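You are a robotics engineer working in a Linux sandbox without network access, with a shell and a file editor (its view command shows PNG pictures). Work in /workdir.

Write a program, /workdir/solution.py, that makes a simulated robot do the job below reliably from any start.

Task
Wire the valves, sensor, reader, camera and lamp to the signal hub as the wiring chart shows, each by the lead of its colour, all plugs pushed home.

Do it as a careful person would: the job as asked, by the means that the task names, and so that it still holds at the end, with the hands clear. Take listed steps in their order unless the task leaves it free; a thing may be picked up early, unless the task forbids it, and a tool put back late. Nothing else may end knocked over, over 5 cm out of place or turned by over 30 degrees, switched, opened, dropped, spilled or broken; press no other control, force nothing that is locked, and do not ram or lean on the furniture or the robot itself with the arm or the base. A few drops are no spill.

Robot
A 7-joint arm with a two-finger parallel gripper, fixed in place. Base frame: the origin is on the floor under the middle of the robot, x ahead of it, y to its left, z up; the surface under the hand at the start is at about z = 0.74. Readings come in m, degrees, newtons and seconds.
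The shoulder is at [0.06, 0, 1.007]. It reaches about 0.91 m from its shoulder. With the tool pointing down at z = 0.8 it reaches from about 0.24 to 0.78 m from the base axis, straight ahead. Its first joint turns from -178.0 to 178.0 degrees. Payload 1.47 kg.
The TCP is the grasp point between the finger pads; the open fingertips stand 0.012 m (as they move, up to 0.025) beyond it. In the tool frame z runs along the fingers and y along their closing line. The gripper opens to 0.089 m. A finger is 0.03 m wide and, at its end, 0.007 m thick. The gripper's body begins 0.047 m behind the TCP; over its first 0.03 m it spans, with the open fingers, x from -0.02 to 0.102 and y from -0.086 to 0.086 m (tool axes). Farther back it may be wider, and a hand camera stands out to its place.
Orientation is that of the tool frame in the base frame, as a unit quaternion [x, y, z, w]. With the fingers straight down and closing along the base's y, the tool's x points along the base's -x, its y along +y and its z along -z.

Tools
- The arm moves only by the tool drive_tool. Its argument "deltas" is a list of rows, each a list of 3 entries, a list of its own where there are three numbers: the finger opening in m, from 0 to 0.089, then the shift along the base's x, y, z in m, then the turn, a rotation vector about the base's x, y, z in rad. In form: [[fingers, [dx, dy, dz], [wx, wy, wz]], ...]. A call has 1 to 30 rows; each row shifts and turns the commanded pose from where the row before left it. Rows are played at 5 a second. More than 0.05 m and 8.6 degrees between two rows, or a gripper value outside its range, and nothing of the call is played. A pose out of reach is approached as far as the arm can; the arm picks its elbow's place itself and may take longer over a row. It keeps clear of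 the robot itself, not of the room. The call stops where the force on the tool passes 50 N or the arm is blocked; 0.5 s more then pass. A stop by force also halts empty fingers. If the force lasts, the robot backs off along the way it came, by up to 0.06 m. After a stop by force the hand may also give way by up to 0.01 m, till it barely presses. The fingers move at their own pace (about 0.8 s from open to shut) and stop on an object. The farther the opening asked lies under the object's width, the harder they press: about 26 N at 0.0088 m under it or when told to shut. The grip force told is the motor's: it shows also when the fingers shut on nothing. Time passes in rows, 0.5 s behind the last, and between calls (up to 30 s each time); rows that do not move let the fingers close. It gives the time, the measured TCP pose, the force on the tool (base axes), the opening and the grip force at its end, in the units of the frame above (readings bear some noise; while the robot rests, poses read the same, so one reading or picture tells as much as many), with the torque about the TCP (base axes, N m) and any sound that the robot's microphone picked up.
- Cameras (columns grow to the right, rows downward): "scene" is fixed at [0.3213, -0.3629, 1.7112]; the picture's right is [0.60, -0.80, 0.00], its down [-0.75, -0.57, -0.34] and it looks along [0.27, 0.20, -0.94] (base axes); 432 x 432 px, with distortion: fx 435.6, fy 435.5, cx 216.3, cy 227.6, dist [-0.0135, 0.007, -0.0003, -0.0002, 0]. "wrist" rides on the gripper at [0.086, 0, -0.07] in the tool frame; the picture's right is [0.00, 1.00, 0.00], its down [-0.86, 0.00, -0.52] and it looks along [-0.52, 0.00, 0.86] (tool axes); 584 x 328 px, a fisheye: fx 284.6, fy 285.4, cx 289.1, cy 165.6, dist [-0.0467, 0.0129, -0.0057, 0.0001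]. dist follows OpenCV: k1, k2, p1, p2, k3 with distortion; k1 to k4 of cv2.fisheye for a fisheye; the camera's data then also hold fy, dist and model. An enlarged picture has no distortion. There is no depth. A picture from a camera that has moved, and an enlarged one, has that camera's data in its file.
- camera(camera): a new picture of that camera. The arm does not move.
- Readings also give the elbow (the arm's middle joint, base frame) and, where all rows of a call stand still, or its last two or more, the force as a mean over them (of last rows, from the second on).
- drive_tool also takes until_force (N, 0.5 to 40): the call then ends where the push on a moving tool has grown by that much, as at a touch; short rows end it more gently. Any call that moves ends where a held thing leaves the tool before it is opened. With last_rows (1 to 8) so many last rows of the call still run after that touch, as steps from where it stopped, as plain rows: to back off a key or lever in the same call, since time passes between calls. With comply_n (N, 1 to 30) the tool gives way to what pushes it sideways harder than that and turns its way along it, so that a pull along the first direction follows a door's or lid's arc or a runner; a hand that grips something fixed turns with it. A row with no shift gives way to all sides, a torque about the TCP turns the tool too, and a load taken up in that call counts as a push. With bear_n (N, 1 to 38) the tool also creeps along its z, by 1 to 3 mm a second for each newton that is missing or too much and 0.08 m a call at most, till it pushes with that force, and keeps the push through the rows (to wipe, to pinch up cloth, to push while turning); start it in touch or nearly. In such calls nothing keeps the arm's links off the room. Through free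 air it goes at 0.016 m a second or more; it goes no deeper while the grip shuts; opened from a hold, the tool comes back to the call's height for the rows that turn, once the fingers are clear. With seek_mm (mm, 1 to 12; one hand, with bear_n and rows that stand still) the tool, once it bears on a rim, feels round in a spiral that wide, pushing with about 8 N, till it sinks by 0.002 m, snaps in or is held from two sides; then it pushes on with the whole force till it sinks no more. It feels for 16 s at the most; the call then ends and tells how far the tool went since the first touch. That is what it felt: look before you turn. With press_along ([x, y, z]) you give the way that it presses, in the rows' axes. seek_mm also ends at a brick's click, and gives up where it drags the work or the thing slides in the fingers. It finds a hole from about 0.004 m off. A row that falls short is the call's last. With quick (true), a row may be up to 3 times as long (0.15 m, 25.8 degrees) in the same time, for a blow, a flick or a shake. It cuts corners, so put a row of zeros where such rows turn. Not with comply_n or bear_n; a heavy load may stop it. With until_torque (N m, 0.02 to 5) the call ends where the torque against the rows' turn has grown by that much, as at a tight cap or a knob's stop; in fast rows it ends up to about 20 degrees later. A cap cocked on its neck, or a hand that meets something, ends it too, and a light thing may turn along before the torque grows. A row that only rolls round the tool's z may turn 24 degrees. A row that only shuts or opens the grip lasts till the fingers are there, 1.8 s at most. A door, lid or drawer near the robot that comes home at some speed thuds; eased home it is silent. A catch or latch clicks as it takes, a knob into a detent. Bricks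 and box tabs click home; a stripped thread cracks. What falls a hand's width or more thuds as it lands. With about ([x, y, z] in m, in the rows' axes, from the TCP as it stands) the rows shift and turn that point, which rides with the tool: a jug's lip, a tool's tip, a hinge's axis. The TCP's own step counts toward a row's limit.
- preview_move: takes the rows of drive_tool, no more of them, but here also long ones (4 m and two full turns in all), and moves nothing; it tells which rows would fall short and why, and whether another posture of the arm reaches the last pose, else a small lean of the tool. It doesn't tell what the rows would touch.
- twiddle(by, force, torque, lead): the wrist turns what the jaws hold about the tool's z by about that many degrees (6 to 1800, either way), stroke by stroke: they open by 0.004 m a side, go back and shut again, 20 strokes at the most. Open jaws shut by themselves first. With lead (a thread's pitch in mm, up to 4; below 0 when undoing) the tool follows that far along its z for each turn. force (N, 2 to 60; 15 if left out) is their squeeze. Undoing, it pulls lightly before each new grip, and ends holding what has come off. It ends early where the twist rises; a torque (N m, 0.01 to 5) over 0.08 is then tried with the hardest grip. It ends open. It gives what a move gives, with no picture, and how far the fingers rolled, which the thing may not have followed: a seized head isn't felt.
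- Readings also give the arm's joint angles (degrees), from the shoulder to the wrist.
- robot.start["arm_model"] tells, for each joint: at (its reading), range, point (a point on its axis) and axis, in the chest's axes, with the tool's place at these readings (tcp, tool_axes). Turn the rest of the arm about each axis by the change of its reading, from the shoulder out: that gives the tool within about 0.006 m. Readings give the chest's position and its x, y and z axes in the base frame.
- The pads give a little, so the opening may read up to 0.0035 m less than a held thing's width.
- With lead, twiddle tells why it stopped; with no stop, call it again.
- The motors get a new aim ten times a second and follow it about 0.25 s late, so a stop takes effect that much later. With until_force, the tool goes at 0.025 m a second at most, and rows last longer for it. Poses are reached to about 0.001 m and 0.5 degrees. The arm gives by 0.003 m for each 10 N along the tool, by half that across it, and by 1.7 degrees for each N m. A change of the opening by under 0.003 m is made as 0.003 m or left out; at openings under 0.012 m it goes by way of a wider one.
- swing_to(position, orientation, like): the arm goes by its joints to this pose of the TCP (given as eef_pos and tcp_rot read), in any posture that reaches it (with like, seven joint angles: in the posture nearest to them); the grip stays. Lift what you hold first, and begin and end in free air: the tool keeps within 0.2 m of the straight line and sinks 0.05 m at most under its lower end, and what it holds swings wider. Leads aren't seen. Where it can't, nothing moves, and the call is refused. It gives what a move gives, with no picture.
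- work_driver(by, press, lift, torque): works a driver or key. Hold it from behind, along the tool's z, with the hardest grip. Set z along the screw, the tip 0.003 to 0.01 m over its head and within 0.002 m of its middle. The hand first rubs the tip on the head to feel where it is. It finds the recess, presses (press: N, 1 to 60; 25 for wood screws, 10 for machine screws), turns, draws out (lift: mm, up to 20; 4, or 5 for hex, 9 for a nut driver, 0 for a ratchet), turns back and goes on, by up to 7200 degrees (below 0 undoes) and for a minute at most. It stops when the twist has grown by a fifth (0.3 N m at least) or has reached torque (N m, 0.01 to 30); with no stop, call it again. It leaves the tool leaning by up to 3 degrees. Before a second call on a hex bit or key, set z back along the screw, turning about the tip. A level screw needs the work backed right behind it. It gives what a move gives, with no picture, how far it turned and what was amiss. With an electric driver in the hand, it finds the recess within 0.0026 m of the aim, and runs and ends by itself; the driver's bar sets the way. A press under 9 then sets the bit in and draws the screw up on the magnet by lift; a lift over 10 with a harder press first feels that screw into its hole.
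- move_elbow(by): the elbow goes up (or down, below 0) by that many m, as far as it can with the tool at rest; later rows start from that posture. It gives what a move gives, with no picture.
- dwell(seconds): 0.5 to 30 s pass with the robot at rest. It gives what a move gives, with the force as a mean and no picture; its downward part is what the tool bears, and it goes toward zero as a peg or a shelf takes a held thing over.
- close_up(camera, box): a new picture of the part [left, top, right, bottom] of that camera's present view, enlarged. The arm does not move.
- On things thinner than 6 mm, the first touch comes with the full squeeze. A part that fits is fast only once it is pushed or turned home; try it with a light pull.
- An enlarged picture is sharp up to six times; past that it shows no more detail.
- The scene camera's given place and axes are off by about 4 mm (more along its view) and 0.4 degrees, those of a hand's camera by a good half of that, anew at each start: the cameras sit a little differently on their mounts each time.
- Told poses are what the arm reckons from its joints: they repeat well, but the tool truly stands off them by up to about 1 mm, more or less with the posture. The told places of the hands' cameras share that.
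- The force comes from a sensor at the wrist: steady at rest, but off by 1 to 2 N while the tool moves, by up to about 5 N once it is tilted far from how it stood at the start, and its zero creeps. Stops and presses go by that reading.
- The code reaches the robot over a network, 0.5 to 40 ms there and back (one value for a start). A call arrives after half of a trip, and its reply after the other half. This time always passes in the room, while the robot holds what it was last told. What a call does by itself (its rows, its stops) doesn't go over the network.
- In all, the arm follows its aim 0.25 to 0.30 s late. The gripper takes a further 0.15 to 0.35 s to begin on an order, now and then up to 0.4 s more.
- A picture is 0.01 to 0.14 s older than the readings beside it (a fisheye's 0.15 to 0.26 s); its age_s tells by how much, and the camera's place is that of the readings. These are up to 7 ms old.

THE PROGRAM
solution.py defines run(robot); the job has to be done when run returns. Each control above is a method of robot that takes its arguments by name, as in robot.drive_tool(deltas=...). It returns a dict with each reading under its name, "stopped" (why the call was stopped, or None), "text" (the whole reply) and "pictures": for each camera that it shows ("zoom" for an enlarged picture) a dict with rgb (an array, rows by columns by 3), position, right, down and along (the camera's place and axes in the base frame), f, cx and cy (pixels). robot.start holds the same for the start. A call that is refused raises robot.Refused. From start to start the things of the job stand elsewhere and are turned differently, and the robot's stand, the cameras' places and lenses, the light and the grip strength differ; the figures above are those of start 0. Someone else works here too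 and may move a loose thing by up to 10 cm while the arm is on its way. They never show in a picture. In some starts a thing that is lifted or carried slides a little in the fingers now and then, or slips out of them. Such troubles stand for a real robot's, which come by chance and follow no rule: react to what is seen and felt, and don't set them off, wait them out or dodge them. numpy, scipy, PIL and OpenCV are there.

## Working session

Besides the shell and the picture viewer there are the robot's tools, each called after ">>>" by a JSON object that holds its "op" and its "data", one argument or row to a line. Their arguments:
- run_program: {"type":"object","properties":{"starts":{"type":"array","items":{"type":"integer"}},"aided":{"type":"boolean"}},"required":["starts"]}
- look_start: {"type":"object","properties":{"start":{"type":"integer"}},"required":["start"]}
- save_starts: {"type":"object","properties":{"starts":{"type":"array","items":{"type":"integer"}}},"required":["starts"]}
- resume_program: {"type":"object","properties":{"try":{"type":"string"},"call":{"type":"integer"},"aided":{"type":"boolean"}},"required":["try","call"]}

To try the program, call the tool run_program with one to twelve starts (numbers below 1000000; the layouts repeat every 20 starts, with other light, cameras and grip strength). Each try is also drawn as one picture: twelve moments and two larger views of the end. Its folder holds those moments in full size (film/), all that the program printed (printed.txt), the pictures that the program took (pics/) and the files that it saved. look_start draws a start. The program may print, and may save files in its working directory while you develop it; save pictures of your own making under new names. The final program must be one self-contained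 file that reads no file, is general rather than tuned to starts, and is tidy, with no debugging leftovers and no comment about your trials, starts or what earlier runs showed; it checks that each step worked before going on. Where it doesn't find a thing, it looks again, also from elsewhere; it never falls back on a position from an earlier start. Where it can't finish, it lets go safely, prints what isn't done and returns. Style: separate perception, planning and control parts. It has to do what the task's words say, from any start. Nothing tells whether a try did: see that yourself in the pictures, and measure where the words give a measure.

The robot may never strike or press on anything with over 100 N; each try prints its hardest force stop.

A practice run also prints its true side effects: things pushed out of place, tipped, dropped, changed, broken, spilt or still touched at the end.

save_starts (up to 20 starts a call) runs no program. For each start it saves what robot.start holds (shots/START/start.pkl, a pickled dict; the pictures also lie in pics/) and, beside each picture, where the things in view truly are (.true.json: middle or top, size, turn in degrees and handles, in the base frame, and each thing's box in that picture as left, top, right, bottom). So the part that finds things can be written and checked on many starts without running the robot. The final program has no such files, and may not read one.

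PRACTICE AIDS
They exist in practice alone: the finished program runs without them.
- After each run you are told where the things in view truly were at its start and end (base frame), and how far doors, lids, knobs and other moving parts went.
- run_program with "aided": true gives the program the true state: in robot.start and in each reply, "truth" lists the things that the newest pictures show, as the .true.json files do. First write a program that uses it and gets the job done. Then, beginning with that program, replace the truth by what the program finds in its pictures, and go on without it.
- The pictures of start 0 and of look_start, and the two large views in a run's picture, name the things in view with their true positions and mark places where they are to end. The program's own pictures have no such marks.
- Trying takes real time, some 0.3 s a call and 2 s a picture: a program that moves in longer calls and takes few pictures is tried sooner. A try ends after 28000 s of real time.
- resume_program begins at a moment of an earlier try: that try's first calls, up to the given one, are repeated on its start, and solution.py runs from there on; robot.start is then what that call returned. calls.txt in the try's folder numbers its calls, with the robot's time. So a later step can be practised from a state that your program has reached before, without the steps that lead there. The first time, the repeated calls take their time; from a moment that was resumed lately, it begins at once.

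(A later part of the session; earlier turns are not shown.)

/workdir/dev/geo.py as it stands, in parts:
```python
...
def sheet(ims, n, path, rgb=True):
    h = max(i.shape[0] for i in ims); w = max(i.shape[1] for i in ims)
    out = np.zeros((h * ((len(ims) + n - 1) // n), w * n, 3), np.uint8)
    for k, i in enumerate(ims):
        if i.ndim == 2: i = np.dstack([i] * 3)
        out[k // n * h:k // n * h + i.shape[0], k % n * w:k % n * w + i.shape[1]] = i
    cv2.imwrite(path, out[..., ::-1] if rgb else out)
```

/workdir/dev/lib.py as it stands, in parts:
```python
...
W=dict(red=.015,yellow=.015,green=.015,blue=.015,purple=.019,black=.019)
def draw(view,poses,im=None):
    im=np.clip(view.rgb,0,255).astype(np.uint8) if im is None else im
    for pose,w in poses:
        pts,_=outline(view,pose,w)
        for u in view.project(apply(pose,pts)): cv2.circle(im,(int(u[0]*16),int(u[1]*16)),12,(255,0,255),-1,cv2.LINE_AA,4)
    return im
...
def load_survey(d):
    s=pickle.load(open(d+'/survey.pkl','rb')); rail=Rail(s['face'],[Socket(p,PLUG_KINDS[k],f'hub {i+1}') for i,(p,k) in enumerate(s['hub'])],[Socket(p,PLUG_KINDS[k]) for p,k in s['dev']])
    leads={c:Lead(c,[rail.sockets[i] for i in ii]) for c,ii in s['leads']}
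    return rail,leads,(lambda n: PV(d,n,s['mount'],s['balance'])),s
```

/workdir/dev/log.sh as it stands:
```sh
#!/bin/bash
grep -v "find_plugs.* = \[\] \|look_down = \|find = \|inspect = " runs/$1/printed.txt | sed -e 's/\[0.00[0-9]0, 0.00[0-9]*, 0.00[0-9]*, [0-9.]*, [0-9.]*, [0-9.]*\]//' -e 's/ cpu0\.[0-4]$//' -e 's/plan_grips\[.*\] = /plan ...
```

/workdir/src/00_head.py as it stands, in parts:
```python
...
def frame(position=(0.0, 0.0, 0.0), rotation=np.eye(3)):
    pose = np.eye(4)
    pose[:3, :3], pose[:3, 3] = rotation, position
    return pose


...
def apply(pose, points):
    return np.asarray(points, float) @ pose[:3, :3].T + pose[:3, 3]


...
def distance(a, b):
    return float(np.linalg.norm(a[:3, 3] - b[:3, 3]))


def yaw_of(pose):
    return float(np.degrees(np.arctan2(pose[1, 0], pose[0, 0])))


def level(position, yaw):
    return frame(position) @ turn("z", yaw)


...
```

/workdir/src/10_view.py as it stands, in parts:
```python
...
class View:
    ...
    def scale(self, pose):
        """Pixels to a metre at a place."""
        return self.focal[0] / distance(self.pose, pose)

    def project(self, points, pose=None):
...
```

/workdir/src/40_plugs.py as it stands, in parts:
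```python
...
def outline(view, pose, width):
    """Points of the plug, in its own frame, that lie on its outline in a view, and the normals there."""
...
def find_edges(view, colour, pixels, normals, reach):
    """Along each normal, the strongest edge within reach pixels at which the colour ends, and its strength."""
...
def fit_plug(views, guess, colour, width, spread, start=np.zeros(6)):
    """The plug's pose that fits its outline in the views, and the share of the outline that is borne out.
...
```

```bash
cd /workdir; dev/log.sh 010_start1 200 | awk '/> take/{p=1} /> plug_in/{p=0} p' | head -150
```

```text
> take [blue, (677.4,151.2,746.4 y15.7 p-0.4 r-0.1), Grip((652.5,144.2,769.1 y15.7 p-15.0 r0.0) o27.0 c0.56)] [184s]
    #75 drive_tool 3 {} 2.5s t=117.8 (640.9,140.7,812.7 y15.7 p-14.8 r-0.1) F[-0.2  0.2 -0.2] o27.2 j[ -45   60   72  107  -74   55 -140] 
    #76 drive_tool 5 {'until_force': 4.0} 0.9s t=119.3 (647.9,143.0,788.8 y15.5 p-14.8 r0.1) F[ 0.  -0.2 -0.1] o27.2 j[ -43   62   70  105  -77   54 -139] 
    #77 drive_tool 2 {} 1.0s t=120.3 (647.6,142.9,788.8 y16.1 p-15.3 r-0.1) F[-0.4 -0.3 -0.1] o27.2 j[ -43   62   70  105  -77   53 -139] 
    #78 drive_tool 2 {} 0.7s t=121.2 (647.7,143.1,788.9 y15.5 p-14.7 r0.1) F[-0.4 -0.3  0. ] o27.2 j[ -43   62   70  105  -77   54 -139] 
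    #79 drive_tool 2 {} 0.6s t=122.2 (647.4,141.6,787.8 y15.6 p-15.3 r-0.1) F[-0.2 -0.1 -0.2] o27.2 j[ -43   62   70  105  -77   53 -138] 
    #80 drive_tool 2 {} 0.6s t=123.2 (647.1,143.1,788.1 y16.1 p-14.8 r0.1) F[0.  0.1 0.1] o27.2 j[ -43   62   70  105  -77   54 -139] 
    #81 drive_tool 7 {'until_force': 3.0} 1.3s t=125.1 (653.1,144.8,769.2 y15.6 p-15.2 r-0.1) F[ 0.3 -0.4  0. ] o27.2 j[ -41   64   67  103  -79   52 -138] 
    #82 drive_tool 3 {} 1.4s t=126.7 (653.1,144.8,769.3 y15.6 p-15.2 r-0.1) F[ 0.19 -0.18  0.08] o14.7 j[ -41   64   67  103  -79   52 -138] 
  take = (-18.2,0.0,28.7 y180.0 p-14.8 r180.0)
> carry [blue, (-18.2,0.0,28.7 y180.0 p-14.8 r180.0), hub 1] [194s]
    #83 drive_tool 15 {'until_force': 6.0} 14.8s t=137.2 (653.8,4.0,794.6 y-0.1 p-14.8 r0.3) F[0.1 0.2 0. ] o14.7 j[ -58   60   70  108  -76   52 -136] 
    #84 drive_tool 1 {} 1.3s t=138.0 (653.8,3.8,794.5 y-0.1 p-14.8 r0.3) F[ 0.08  0.14 -0.08] o14.7 j[ -58   60   70  108  -76   52 -136] 
> aim [blue, (-18.2,0.0,28.7 y180.0 p-14.8 r180.0), hub 1] [210s]
    #85 close_up 0 {'box': [232, 179, 356, 303]} 1.9s
  fit_held_plug[pic85, (678.7,3.9,771.4 y-0.1 p-0.1 r0.2), blue, 0.0150] = [(679.8,3.4,771.6 y0.5 p-0.8 r0.0), 0.4923] cpu0.9
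> put_down [(-18.2,0.0,28.7 y180.0 p-14.8 r180.0)] [212s]
    #86 drive_tool 12 {'until_force': 8.0} 5.6s t=141.9 (595.5,4.0,794.1 y0.1 p-14.8 r-0.3) F[ 0.1  0.1 -0.2] o14.7 j[ -67   55   73  121  -78   50 -131] 
    #87 drive_tool 5 {'until_force': 3.0} 3.9s t=143.8 (594.4,2.8,771.6 y-0.2 p-14.8 r0.4) F[ 0.  -0.5  0.7] o14.7 j[ -65   56   70  121  -80   47 -130] stopped in row 5: the force on the tool changed
> let_go [] [222s]
    #88 drive_tool 3 {} 3.3s t=145.4 (594.5,4.0,771.7 y-0.0 p-14.7 r0.4) F[-0.12 -0.24  0.4 ] o22.7 j[ -65   56   70  121  -80   47 -130] 
    #89 drive_tool 4 {} 2.5s t=146.7 (578.5,3.3,828.9 y-0.1 p-14.8 r0.3) F[ 0.   0.  -0.1] o22.7 j[ -73   50   79  125  -72   50 -133] 
the blue plug does not sit well in the fingers
> take [blue, (662.7,202.7,746.1 y32.5 p0.7 r-0.4), Grip((636.3,185.9,769.1 y32.5 p-15.0 r0.0) o27.0 c0.88)] [248s]
    #97 drive_tool 3 {} 1.6s t=164.4 (626.1,179.3,812.8 y32.4 p-14.7 r0.2) F[-0.3 -0.1 -0.2] o26.9 j[ 78  84 -91 106  97  82 119] 
    #98 drive_tool 5 {'until_force': 4.0} 1.5s t=166.0 (631.9,183.6,789.4 y32.5 p-15.1 r-0.2) F[ 0.3 -0.3 -0.3] o26.9 j[ 78  86 -89 105 100  80 119] 
    #99 drive_tool 2 {} 0.9s t=166.9 (631.9,182.5,788.4 y32.5 p-15.1 r-0.1) F[ 0.   0.3 -0.2] o26.9 j[ 78  86 -89 106 100  80 119] 
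    #100 drive_tool 2 {} 0.9s t=167.9 (631.8,183.5,788.4 y32.8 p-15.4 r0.3) F[-0.2  0.2  0.1] o26.9 j[ 78  86 -89 106 100  80 118] 
    #101 drive_tool 2 {} 0.9s t=168.9 (631.7,183.5,788.3 y32.4 p-14.7 r0.2) F[ 0.1 -0.2  0.1] o26.9 j[ 78  86 -89 105  99  80 119] 
    #102 drive_tool 7 {'until_force': 3.0} 2.3s t=170.8 (636.7,184.8,769.2 y32.5 p-15.2 r-0.1) F[ 0.1 -0.1 -0.6] o26.9 j[ 77  87 -86 104 101  78 119] 
    #103 drive_tool 3 {} 2.6s t=172.6 (636.7,184.8,769.4 y32.5 p-15.2 r-0.1) F[-0.09  0.07 -0.33] o15.4 j[ 77  87 -86 104 101  78 119] 
  take = (-24.4,0.0,30.7 y180.0 p-15.8 r180.0)
> carry [blue, (-24.4,0.0,30.7 y180.0 p-15.8 r180.0), the blue lead's device] [258s]
    #104 drive_tool 18 {'until_force': 6.0} 20.0s t=179.9 (647.4,157.6,793.6 y0.3 p-15.7 r-0.2) F[ 0.1  0.  -0.2] o14.7 j[ 78  89 -90 104  96  76 152] 
    #105 drive_tool 1 {} 1.9s t=180.6 (647.4,157.5,793.7 y0.3 p-15.7 r-0.2) F[ 0.04 -0.06 -0.11] o14.7 j[ 78  89 -90 104  96  76 152] 
> aim [blue, (-24.4,0.0,30.7 y180.0 p-15.8 r180.0), the blue lead's device] [280s]
    #106 close_up 0 {'box': [233, 187, 353, 307]} 2.4s
  fit_held_plug[pic106, (679.2,157.6,770.7 y0.2 p0.1 r-0.1), blue, 0.0150] = [(679.7,156.7,771.8 y0.8 p-0.0 r-0.1), 0.3958] cpu0.5
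> put_down [(-24.4,0.0,30.7 y180.0 p-15.8 r180.0)] [283s]
    #107 drive_tool 12 {'until_force': 8.0} 8.2s t=184.2 (587.1,157.3,793.4 y0.3 p-15.7 r-0.2) F[ 0.1 -0.4 -0.2] o14.7 j[ 89  89 -90 118  96  76 150] 
    #108 drive_tool 5 {'until_force': 3.0} 3.7s t=185.8 (588.0,157.5,769.7 y-0.4 p-15.7 r0.3) F[-0.2 -0.3 -0.3] o14.7 j[ 88  89 -87 117  99  74 150] 
> let_go [] [295s]
    #109 drive_tool 3 {} 2.0s t=187.3 (588.1,157.6,769.6 y-0.3 p-15.7 r0.3) F[-0.1  -0.32 -0.18] o22.7 j[ 88  89 -87 117  99  74 150] 
    #110 drive_tool 5 {} 1.3s t=188.9 (571.8,157.0,828.2 y-0.3 p-15.9 r0.3) F[ 0.  -0.1  0.1] o22.7 j[ 92  87 -94 120  93  78 150] 
the blue plug does not sit well in the fingers
> take [blue, (625.2,-7.1,744.7 y-24.8 p-1.7 r-0.1), Grip((605.0,0.8,767.2 y-24.8 p-5.0 r0.0) o24.5 c2.54)] [318s]
    #118 drive_tool 2 {} 1.5s t=207.1 (601.9,2.2,812.4 y-24.6 p-4.9 r0.0) F[-0.1 -0.1  0. ] o24.0 j[ -60   55   73  111  -64   63 -115] 
    #119 drive_tool 5 {'until_force': 4.0} 1.1s t=208.6 (603.0,1.2,788.3 y-25.1 p-5.0 r0.1) F[0.1 0.  0.1] o24.0 j[ -58   56   70  111  -67   61 -113] 
    #120 drive_tool 2 {} 0.7s t=209.6 (604.1,2.0,787.5 y-24.6 p-5.0 r0.0) F[0.  0.2 0. ] o24.0 j[ -58   56   70  110  -67   61 -114] 
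    #121 drive_tool 2 {} 1.1s t=210.5 (603.0,1.3,786.4 y-25.1 p-5.1 r-0.0) F[ 0.  -0.3 -0.3] o24.0 j[ -58   56   70  111  -67   60 -113] 
    #122 drive_tool 2 {} 0.7s t=211.5 (603.0,1.2,787.5 y-24.6 p-5.0 r0.0) F[ 0.  -0.3 -0.1] o24.0 j[ -58   56   70  111  -67   60 -114] 
    #123 drive_tool 2 {} 0.8s t=212.5 (604.1,2.1,787.3 y-24.6 p-5.0 r0.0) F[-0.2 -0.2 -0.2] o24.0 j[ -58   56   70  110  -67   60 -114] 
    #124 drive_tool 7 {'until_force': 3.0} 2.2s t=214.6 (604.8,1.4,770.1 y-25.1 p-4.9 r0.0) F[-0.4 -0.1  0.9] o24.0 j[ -57   58   68  110  -69   60 -112] stopped in row 7: the force on the tool change
    #125 drive_tool 2 {} 2.2s t=215.5 (603.7,1.3,771.2 y-25.1 p-5.0 r0.1) F[0.  0.  0.3] o24.0 j[ -58   58   69  110  -69   60 -112] 
    #126 drive_tool 3 {} 3.7s t=217.3 (604.9,1.3,771.1 y-25.1 p-5.0 r0.1) F[-0.1  -0.03  0.19] o14.7 j[ -57   58   69  110  -69   60 -112] 
  take = (-19.5,0.0,28.2 y180.0 p-3.3 r180.0)
> carry [blue, (-19.5,0.0,28.2 y180.0 p-3.3 r180.0), hub 1] [332s]
    #127 drive_tool 18 {'until_force': 6.0} 17.1s t=225.9 (658.0,3.4,797.5 y0.0 p-3.1 r-0.1) F[ 0.4  0.  -0.8] o14.7 j[ -50   63   71   95  -66   68 -144] 
    #128 drive_tool 1 {} 0.9s t=226.6 (657.7,3.1,797.2 y0.0 p-3.1 r-0.1) F[ 0.18 -0.2  -0.55] o14.7 j[ -51   63   71   95  -66   68 -144] 
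> aim [blue, (-19.5,0.0,28.2 y180.0 p-3.3 r180.0), hub 1] [350s]
    #129 close_up 0 {'box': [232, 178, 356, 302]} 2.0s
  fit_held_plug[pic129, (678.7,3.0,770.1 y-0.0 p0.2 r-0.1), blue, 0.0150] = [(679.1,2.2,770.5 y0.7 p-0.1 r0.0), 0.5556] cpu0.5
  aim = [(-20.0,-0.9,27.8 y179.3 p-3.0 r-179.8), (709.6,3.9,779.7 y0.0)] cpu0.5
> push_home [blue, (-20.0,-0.9,27.8 y179.3 p-3.0 r-179.8), (709.6,3.9,779.7 y0.0)] [353s]
    #130 drive_tool 3 {} 2.7s t=228.3 (666.3,5.2,806.5 y-0.5 p-3.1 r-0.1) F[-0.1 -0.2 -0.2] o14.7 j[ -49   63   71   92  -65   69 -144] 
    #131 drive_tool 3 {} 1.8s t=229.5 (671.7,5.0,806.7 y-0.6 p-3.1 r-0.1) F[ 0.3  0.1 -0.3] o14.7 j[ -48   64   70   91  -64   70 -145] 
    #132 drive_tool 2 {} 1.9s t=230.4 (675.6,5.3,806.7 y-0.6 p-3.1 r-0.1) F[ 0.  -0.2 -0.2] o14.7 j[ -47   64   70   90  -64   70 -145] 
    #133 drive_tool 2 {} 1.9s t=231.4 (674.2,4.5,806.6 y-0.5 p-3.1 r-0.1) F[ 0.  -0.3  0. ] o14.7 j[ -48   64   70   90  -64   70 -145] 
    #134 drive_tool 2 {} 1.8s t=232.3 (674.4,5.4,805.6 y-1.0 p-2.6 r-0.1) F[ 0.  -0.1  0. ] o14.7 j[ -47   64   70   90  -64   70 -145] 
    #135 drive_tool 2 {} 1.5s t=233.3 (675.4,5.0,806.9 y-0.6 p-3.1 r-0.1) F[-0.3 -0.2 -0.5] o14.7 j[ -47   64   70   90  -64   70 -145] 
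    #136 drive_tool 2 {} 0.9s t=234.3 (675.3,5.1,806.8 y-0.5 p-3.1 r-0.1) F[-0.23 -0.23 -0.53] o14.7 j[ -47   64   70   90  -64   70 -145] 
    #137 drive_tool 12 {'bear_n': 22.0} 5.8s t=237.2 (691.7,5.3,805.1 y-0.5 p-2.1 r-0.3) F[-15.65  -0.89   2.74] o14.7 j[ -43   65   68   84  -63   72 -148] heard: snap
> ease_off [[-0.23 -0.23 -0.53], [1.    0.001 0.   ]] [371s]
    #138 drive_tool 3 {} 2.1s t=238.4 (691.4,5.3,804.9 y-0.3 p-2.8 r-0.3) F[-1.67  0.73 -5.61] o14.7 j[ -44   65   68   84  -64   71 -147] 
    #139 drive_tool 3 {} 1.5s t=239.5 (691.5,5.3,804.9 y-0.3 p-2.6 r-0.3) F[-6.22  0.18 -4.08] o15.4 j[ -44   65   68   84  -64   71 -148] 
    #140 drive_tool 3 {} 2.0s t=240.7 (691.3,5.3,804.8 y-0.3 p-3.0 r-0.3) F[-1.82  0.4  -4.02] o15.4 j[ -44   65   68   85  -64   71 -147] 
    #141 drive_tool 3 {} 1.5s t=241.8 (691.3,5.3,804.7 y-0.3 p-3.1 r-0.3) F[-1.4  -0.05 -1.34] o15.4 j[ -44   65   68   85  -64   70 -147] 
  push_home = True
> let_go [] [378s]
    #142 drive_tool 3 {} 2.0s t=243.4 (691.2,5.3,804.7 y-0.3 p-3.1 r-0.3) F[-0.3  -0.13 -0.22] o24.0 j[ -44   65   68   85  -64   70 -147] 
    #143 drive_tool 4 {} 1.1s t=244.8 (687.9,5.7,865.0 y-0.3 p-3.1 r-0.3) F[ 0.1  0.4 -0.3] o24.0 j[ -45   60   72   84  -59   75 -149] 
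> gap_at [blue, (709.6,3.9,779.7 y0.0)] [381s]
    #144 close_up 0 {'box': [227, 94, 353, 220]} 1.7s
  fit_plug[[pic144], (709.6,3.9,779.7 y0.0), blue, 0.0150, ] = [(710.0,4.4,779.7 y-0.0 p0.5 r0.0), 0.9034]
  gap_at = -0.0004
> take [blue, (624.9,165.0,746.2 y34.3 p-0.1 r-0.3), Grip((601.8,149.3,769.7 y34.3 p-20.0 r0.0) o27.0 c1.23)] [403s]
    #152 drive_tool 3 {} 1.9s t=261.9 (589.8,140.4,812.6 y34.3 p-19.9 r0.0) F[-0.1 -0.6 -0.1] o26.9 j[ 84  82 -91 121 102  81 107] 
    #153 drive_tool 5 {'until_force': 4.0} 1.3s t=263.4 (595.8,146.2,789.4 y34.3 p-19.8 r0.1) F[-0.2 -0.3  0.2] o26.9 j[ 83  83 -88 119 104  78 107] 
    #154 drive_tool 2 {} 0.9s t=264.4 (596.0,144.5,788.4 y34.6 p-20.2 r-0.3) F[-0.2 -0.4 -0.4] o26.9 j[ 84  84 -88 120 105  78 107] 
    #155 drive_tool 2 {} 0.9s t=265.4 (596.1,145.6,788.5 y34.0 p-19.8 r0.1) F[ 0.1 -0.7 -0.5] o26.9 j[ 83  83 -88 119 104  78 108] 
    #156 drive_tool 7 {'until_force': 3.0} 1.8s t=267.3 (601.4,148.9,769.3 y34.5 p-20.2 r-0.1) F[ 0.2 -0.1  0. ] o26.9 j[ 83  85 -85 118 107  77 107] 
    #157 drive_tool 3 {} 2.7s t=269.1 (601.4,148.9,769.2 y34.5 p-20.2 r-0.1) F[ 0.22  0.09 -0.02] o14.7 j[ 83  85 -85 118 107  77 107] 
  take = (-18.7,0.0,31.4 y180.0 p-20.2 r180.0)
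> carry [blue, (-18.7,0.0,31.4 y180.0 p-20.2 r180.0), the blue lead's device] [413s]
    #158 drive_tool 21 {'until_force': 6.0} 23.4s t=278.2 (651.1,156.1,793.8 y-0.1 p-20.4 r0.1) F[-0.2 -0.2  0.2] o15.4 j[ 80  89 -88 107  99  70 151] 
    #159 drive_tool 1 {} 1.5s t=278.9 (651.0,156.0,793.9 y-0.2 p-20.4 r0.3) F[-0.18 -0.14  0.25] o15.4 j[ 80  89 -88 107  99  70 151] 
> aim [blue, (-18.7,0.0,31.4 y180.0 p-20.2 r180.0), the blue lead's device] [438s]
    #160 close_up 0 {'box': [233, 178, 355, 300]} 1.7s
  fit_held_plug[pic160, (679.5,156.1,771.0 y-0.1 p-0.2 r0.2), blue, 0.0150] = [(679.6,155.5,771.9 y0.7 p0.4 r0.1), 0.4741] cpu0.6
> put_down [(-18.7,0.0,31.4 y180.0 p-20.2 r180.0)] [440s]
    #161 drive_tool 12 {'until_force': 8.0} 8.8s t=282.6 (590.8,156.3,793.8 y0.0 p-19.9 r-0.2) F[-0.2 -0.1 -0.4] o14.7 j[ 91  88 -89 120  99  70 149] 
    #162 drive_tool 5 {'until_force': 3.0} 3.7s t=284.2 (591.2,156.0,770.1 y-0.0 p-20.4 r0.2) F[ 0.  -0.3  0.1] o14.7 j[ 91  90 -86 120 103  69 149] 
> let_go [] [452s]
    #163 drive_tool 3 {} 2.2s t=285.7 (591.1,155.8,771.1 y-0.0 p-20.4 r0.2) F[-0.11 -0.32 -0.03] o23.0 j[ 91  90 -86 120 102  69 149] 
    #164 drive_tool 4 {} 2.4s t=287.1 (570.2,156.0,826.8 y-0.0 p-20.4 r0.2) F[-0.3 -0.5 -0.3] o22.7 j[ 95  87 -93 124  96  73 149] 
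the blue plug does not sit well in the fingers
> take [green, (586.8,-316.8,744.7 y16.5 p-1.7 r-0.1), Grip((568.1,-322.4,766.0 y16.5) o27.0 c0.56)] [562s]
    #210 drive_tool 3 {} 2.1s t=340.2 (568.8,-321.8,811.0 y16.4 p0.1 r0.1) F[-0.1  0.2 -0.2] o26.9 j[ 18  76 -84  89  76  85  95] 
    #211 drive_tool 5 {'until_force': 4.0} 1.4s t=341.8 (568.4,-322.3,787.1 y16.3 p0.1 r0.1) F[ 0.2 -0.1 -0.1] o26.9 j[ 18  79 -83  89  79  84  94] 
    #212 drive_tool 2 {} 1.0s t=342.8 (568.2,-322.3,785.7 y16.9 p-0.3 r-0.1) F[ 0.2 -0.3 -0.1] o26.9 j[ 19  79 -83  90  79  83  93] 
    #213 drive_tool 2 {} 0.9s t=343.7 (568.0,-322.7,785.7 y16.3 p0.3 r-0.4) F[-0.1 -0.1  0.1] o26.9 j[ 19  79 -83  90  79  83  94] 
    #214 drive_tool 2 {} 0.9s t=344.7 (568.1,-322.6,787.0 y16.3 p0.1 r0.1) F[ 0.3 -0.1 -0.2] o26.9 j[ 18  79 -83  89  78  84  94] 
    #215 drive_tool 2 {} 0.9s t=345.6 (567.6,-322.1,785.4 y16.9 p-0.5 r-0.1) F[ 0.2  0.1 -0.2] o26.9 j[ 19  79 -83  90  79  83  93] 
    #216 drive_tool 7 {'until_force': 3.0} 1.7s t=347.6 (568.9,-322.1,765.9 y16.3 p0.1 r0.1) F[ 0.  -0.2  0.1] o26.9 j[ 18  80 -81  89  80  82  94] 
    #217 drive_tool 3 {} 2.8s t=349.4 (568.8,-322.1,765.9 y16.4 p0.1 r0.1) F[-0.06 -0.1  -0.03] o15.4 j[ 18  80 -81  89  80  82  94] 
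  take = (-18.8,0.0,21.2 y180.0 p1.8 r180.0)
> carry [green, (-18.8,0.0,21.2 y180.0 p1.8 r180.0), hub 5] [574s]
    #218 drive_tool 20 {'until_force': 6.0} 33.0s t=364.3 (660.4,-156.3,792.3 y-0.0 p1.8 r-0.3) F[ 0.  -0.2 -0.4] o14.7 j[ 32  81 -85  81  78  87 132] 
    #219 drive_tool 1 {} 1.3s t=365.1 (660.4,-156.0,792.2 y-0.0 p1.8 r-0.3) F[ 0.03 -0.01 -0.36] o14.7 j[ 32  81 -85  81  78  87 132] 
> aim [green, (-18.8,0.0,21.2 y180.0 p1.8 r180.0), hub 5] [608s]
    #220 close_up 0 {'box': [230, 184, 358, 312]} 3.0s
  fit_held_plug[pic220, (678.6,-156.1,770.5 y0.0 p0.1 r-0.3), green, 0.0150] = [(679.5,-157.0,771.0 y0.2 p-7.7 r-0.2), 0.8011] cpu1.1
  aim = [(-19.7,-0.8,20.6 y179.8 p9.5 r-179.8), (709.7,-156.2,779.7 y0.0)] cpu1.1
> push_home [green, (-19.7,-0.8,20.6 y179.8 p9.5 r-179.8), (709.7,-156.2,779.7 y0.0)] [612s]
    #221 drive_tool 3 {} 3.9s t=367.4 (672.0,-155.4,803.2 y-0.2 p9.6 r0.1) F[-0.1 -0.1 -0.5] o14.7 j[ 22  81 -84  64  73  96 139] 
    #222 drive_tool 3 {} 2.7s t=368.6 (677.1,-155.2,803.3 y-0.2 p9.6 r0.1) F[-0.1  0.  -0.3] o14.7 j[ 21  81 -84  62  73  96 140] 
    #223 drive_tool 2 {} 2.2s t=369.5 (680.8,-155.0,803.4 y-0.1 p9.8 r-0.4) F[ 0.2 -0.1 -0.5] o14.7 j[ 20  81 -83  60  72  96 141] 
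    #224 drive_tool 2 {} 1.8s t=370.5 (679.3,-155.2,804.0 y-0.3 p9.1 r-0.5) F[ 0.  -0.4 -0.4] o14.7 j[ 21  81 -84  62  73  96 140] 
    #225 drive_tool 2 {} 1.9s t=371.4 (680.7,-155.3,802.8 y-0.1 p9.6 r0.1) F[ 0.  -0.2 -0.5] o14.7 j[ 20  81 -83  60  72  96 141] 
    #226 drive_tool 2 {} 1.6s t=372.4 (679.4,-155.6,802.7 y-0.3 p9.8 r-0.4) F[ 0.  -0.3 -0.5] o14.7 j[ 21  81 -83  61  72  96 141] 
    #227 drive_tool 2 {} 1.4s t=373.4 (679.5,-155.3,802.8 y-0.1 p9.6 r-0.4) F[ 0.04 -0.24 -0.44] o14.7 j[ 21  81 -83  61  72  96 141] 
    #228 drive_tool 12 {'bear_n': 22.0} 5.0s t=376.3 (691.8,-154.8,802.3 y-0.1 p10.7 r-0.0) F[-17.68   4.87   2.68] o14.7 j[ 15  81 -82  51  72  98 144] 
> ease_off [[ 0.04 -0.24 -0.44], [1.    0.001 0.   ]] [632s]
    #229 drive_tool 3 {} 1.3s t=377.5 (691.6,-154.8,802.1 y-0.2 p10.1 r-0.1) F[-5.46  0.13 -2.1 ] o14.7 j[ 16  81 -82  53  72  97 144] 
    #230 drive_tool 3 {} 1.3s t=378.6 (691.5,-154.7,802.1 y-0.3 p10.0 r-0.3) F[-2.57 -0.9  -3.05] o14.7 j[ 17  81 -82  54  72  97 144] 
    #231 drive_tool 3 {} 1.5s t=379.8 (691.4,-154.7,802.1 y-0.1 p9.9 r-0.2) F[-3.3  -0.66 -1.52] o14.7 j[ 17  81 -82  54  72  97 143] 
  push_home = True
> let_go [] [637s]
    #232 drive_tool 3 {} 2.1s t=381.4 (692.0,-154.5,803.0 y-0.1 p9.4 r-0.2) F[-2.45 -0.36 -0.69] o22.7 j[ 18  81 -82  55  72  96 143] 
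    #233 drive_tool 5 {} 1.3s t=382.9 (702.2,-153.7,862.3 y-0.1 p9.4 r-0.2) F[-0.1 -0.1 -0.2] o22.7 j[ 11  76 -81  43  69 102 148] 
> gap_at [green, (709.7,-156.2,779.7 y0.0)] [640s]
    #234 close_up 0 {'box': [226, 101, 352, 227]} 2.2s
  fit_plug[[pic234], (709.7,-156.2,779.7 y0.0), green, 0.0150, ] = [(709.7,-157.5,779.7 y1.3 p-0.1 r0.1), 0.3212]
```

```bash
cd /workdir/dev; cat > t9.py <<'EOF'
from lib import *
rail,leads,V,s=load_survey('../runs/010_start1')
def pose(x,y,z,yaw=0,p=0,r=0): return frame(np.array([x,y,z])/1e3,Rotation.from_euler('ZYX',[yaw,p,r],degrees=True).as_matrix())
ims=[draw(V(85),[(pose(679.8,3.4,771.6,.5,-.8),.015)]),draw(V(106),[(pose(679.7,156.7,771.8,.8,0),.015)]),draw(V(220),[(pose(679.5,-157.0,771.0,.2,-7.7),.015)]),
 draw(V(34),[(pose(602.8,99.1,744.0,11.2,-3.4,.3),.015)]),draw(V(144),[]),draw(V(234),[])]
sheet(ims,3,'a.png')
EOF
python t9.py
```

```text
(no output)
```

View /workdir/dev/a.png

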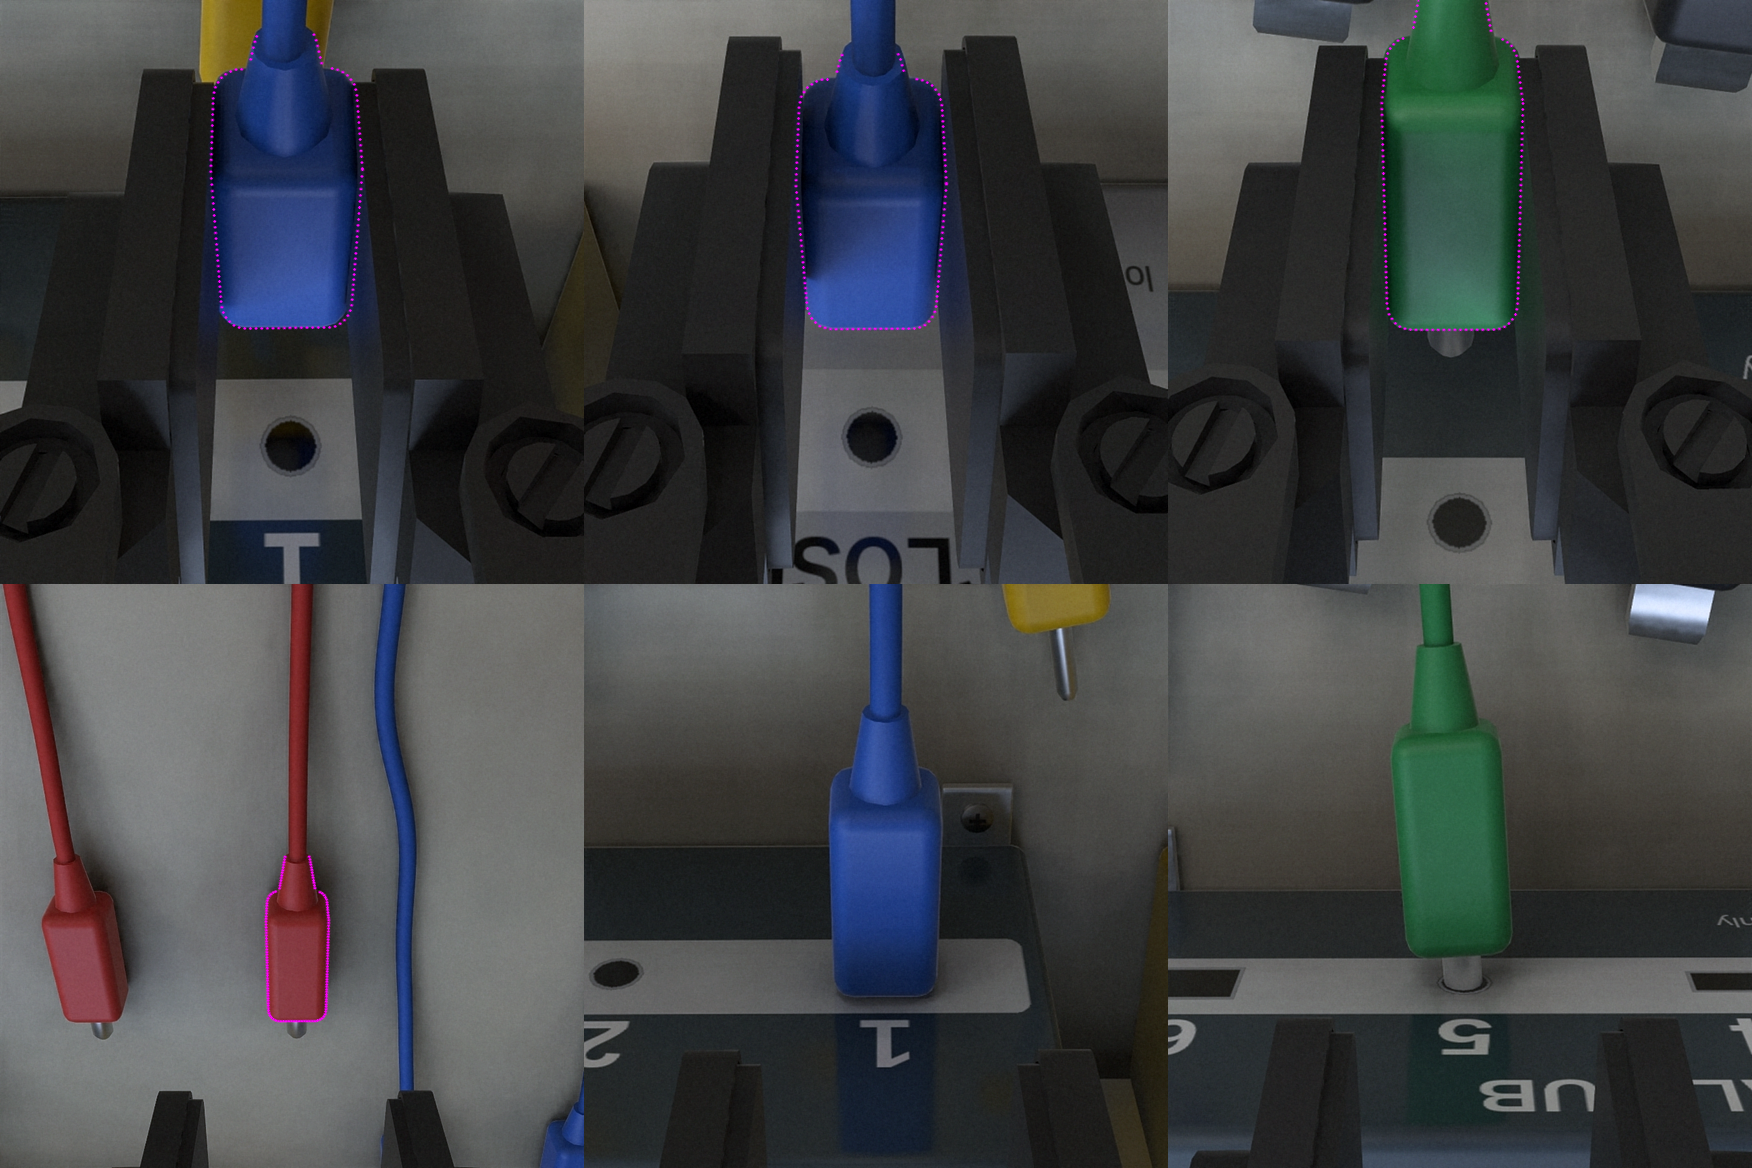

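```bash
cd /workdir/dev; cat > t10.py <<'EOF'
from lib import *
import re
def pose(x,y,z,yaw=0,p=0,r=0): return frame(np.array([x,y,z])/1e3,Rotation.from_euler('ZYX',[yaw,p,r],degrees=True).as_matrix())
def parse(t): return pose(*map(float,re.findall(r'-?[\d.]+',t)))
res={}
for run in ('010_start1','010_start2','010_start5'):
    d='../runs/'+run; rail,leads,V,s=load_survey(d); seen=[]
    for l in open(d+'/printed.txt'):
        m=re.match(r'  fit_plug\[\[pic(\d+)\], \(.*?\), (\w+), .*= \[\((.*?)\), ([\d.]+)\]',l)
        if not m or float(m[4])<.8: continue
        p=parse(m[3]); c=m[2]
        if p[2,3]>.755: continue
        v=V(int(m[1])); kind='hover' if distance(v.pose,p)<.2 else 'above'
        if any(k==kind and distance(p,q)<.005 for k,q in seen): continue
        seen.append((kind,p))
        g=level((p[0,3],p[1,3],rail.table+.0075),yaw_of(p))
        g,q=fit_plug([v],g,c,W[c],(.004,.004,1e-6,1e-3,1e-3,5))
        pts,n=outline(v,g,W[c]); px=v.project(apply(g,pts)); e,st=find_edges(v,c,px,n,3); miss=((e-px)*n).sum(1)/v.scale(g)*1e3
        body=pts[:,0]>=-.032; w=W[c]/2
        G=dict(side=body&(abs(pts[:,1])>w-.0015)&(pts[:,0]<-.004)&(pts[:,0]>-.028),front=(pts[:,0]>-.003)&(abs(pts[:,1])<w-.003),rear=body&(pts[:,0]<-.029)&(abs(pts[:,1])<w-.002),
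          fcorner=(pts[:,0]>-.003)&(abs(pts[:,1])>w-.002)&(abs(pts[:,1])<w-.0003),rcorner=body&(pts[:,0]<-.029)&(abs(pts[:,1])>w-.002)&(abs(pts[:,1])<w-.0003),boot=(pts[:,0]<-.0325)&(pts[:,0]>-.0425),bend=pts[:,0]<-.0425)
        res.setdefault((c,kind,run[-1]),[]).append([np.mean(miss[m]) if m.any() else np.nan for m in G.values()])
print(list(G))
for k in sorted(res): print(k,len(res[k]),np.nanmean(res[k],0).round(2))
EOF
python t10.py 2>/dev/null
```

```text
['side', 'front', 'rear', 'fcorner', 'rcorner', 'boot', 'bend']
('black', 'above', '1') 2 [-0.44 -0.04  0.06 -0.13 -0.22 -0.23 -0.14]
('black', 'above', '2') 2 [-0.23 -0.04  0.03 -0.12 -0.2  -0.25 -0.14]
('black', 'above', '5') 2 [-0.07 -0.04  0.   -0.25 -0.23 -0.26 -0.11]
('black', 'hover', '1') 1 [-0.16 -0.06 -0.45 -0.1  -0.35 -0.3  -0.06]
('black', 'hover', '2') 1 [-0.18 -0.06 -0.5  -0.12 -0.45 -0.33 -0.1 ]
('black', 'hover', '5') 1 [-0.19 -0.05 -0.52 -0.09 -0.43 -0.29 -0.11]
('blue', 'above', '1') 4 [-0.12 -0.01 -0.14 -0.16 -0.28 -0.11 -0.16]
('blue', 'above', '2') 3 [-0.15 -0.02 -0.14 -0.15 -0.38 -0.11 -0.34]
('blue', 'above', '5') 3 [-0.27 -0.01 -0.05 -0.13 -0.27 -0.06 -0.13]
('blue', 'hover', '1') 4 [-0.1  -0.01 -0.26 -0.11 -0.37 -0.04 -0.14]
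('blue', 'hover', '2') 3 [-0.14 -0.02 -0.54 -0.11 -0.6  -0.16 -0.42]
('blue', 'hover', '5') 3 [-0.07 -0.   -0.02 -0.08 -0.25  0.02 -0.05]
('green', 'above', '1') 2 [-0.15 -0.01 -0.34 -0.18 -0.36 -0.12 -0.22]
('green', 'above', '2') 2 [-0.18 -0.33 -0.24 -0.16 -0.41 -0.13 -0.21]
('green', 'above', '5') 3 [-0.18 -0.   -0.27 -0.2  -0.36 -0.09 -0.38]
('green', 'hover', '1') 2 [-0.16 -0.02 -0.48 -0.12 -0.37 -0.17 -0.05]
('green', 'hover', '2') 2 [-0.18 -0.02 -0.49 -0.12 -0.45 -0.2  -0.08]
('green', 'hover', '5') 2 [-0.15 -0.03 -0.49 -0.12 -0.36 -0.18 -0.07]
('purple', 'above', '1') 2 [-0.14 -0.04 -0.18 -0.13 -0.27  0.04 -0.06]
('purple', 'above', '2') 2 [-0.41 -0.04 -0.33 -0.13 -0.34 -0.03 -0.19]
('purple', 'above', '5') 2 [-0.19 -0.03 -0.13 -0.11 -0.23  0.03 -0.  ]
('purple', 'hover', '1') 1 [-0.17 -0.02 -0.03 -0.09 -0.35  0.11 -0.09]
('purple', 'hover', '2') 1 [-0.13  0.   -0.06 -0.03 -0.3   0.17 -0.01]
('purple', 'hover', '5') 1 [-0.11 -0.01 -0.02 -0.07 -0.33  0.14 -0.07]
('red', 'above', '1') 2 [-0.23 -0.02 -0.3  -0.15 -0.27 -0.14 -0.14]
('red', 'above', '2') 2 [-0.25 -0.03 -0.18 -0.15 -0.31 -0.11 -0.18]
('red', 'above', '5') 3 [-0.22 -0.03 -0.25 -0.16 -0.35 -0.09 -0.15]
('red', 'hover', '1') 1 [-0.22 -0.01 -0.3  -0.12 -0.53 -0.05 -0.14]
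('red', 'hover', '2') 1 [-0.23 -0.02 -0.25 -0.16 -0.57  0.01 -0.19]
('red', 'hover', '5') 1 [-0.16 -0.    0.   -0.1  -0.32 -0.05 -0.04]
('yellow', 'above', '1') 3 [-0.2  -0.01 -0.16 -0.25 -0.32 -0.03 -0.27]
('yellow', 'above', '2') 2 [-0.15 -0.01 -0.22 -0.23 -0.26  0.   -0.32]
('yellow', 'above', '5') 2 [-0.01  0.03  0.03 -0.37 -0.33 -0.04 -0.21]
('yellow', 'hover', '1') 1 [-0.16  0.02 -0.01 -0.11 -0.29  0.16 -0.18]
('yellow', 'hover', '2') 1 [-0.21 -0.04 -0.2  -0.22 -0.38  0.05 -0.27]
('yellow', 'hover', '5') 1 [-0.14  0.08 -0.   -0.13 -0.28  0.2  -0.14]
```

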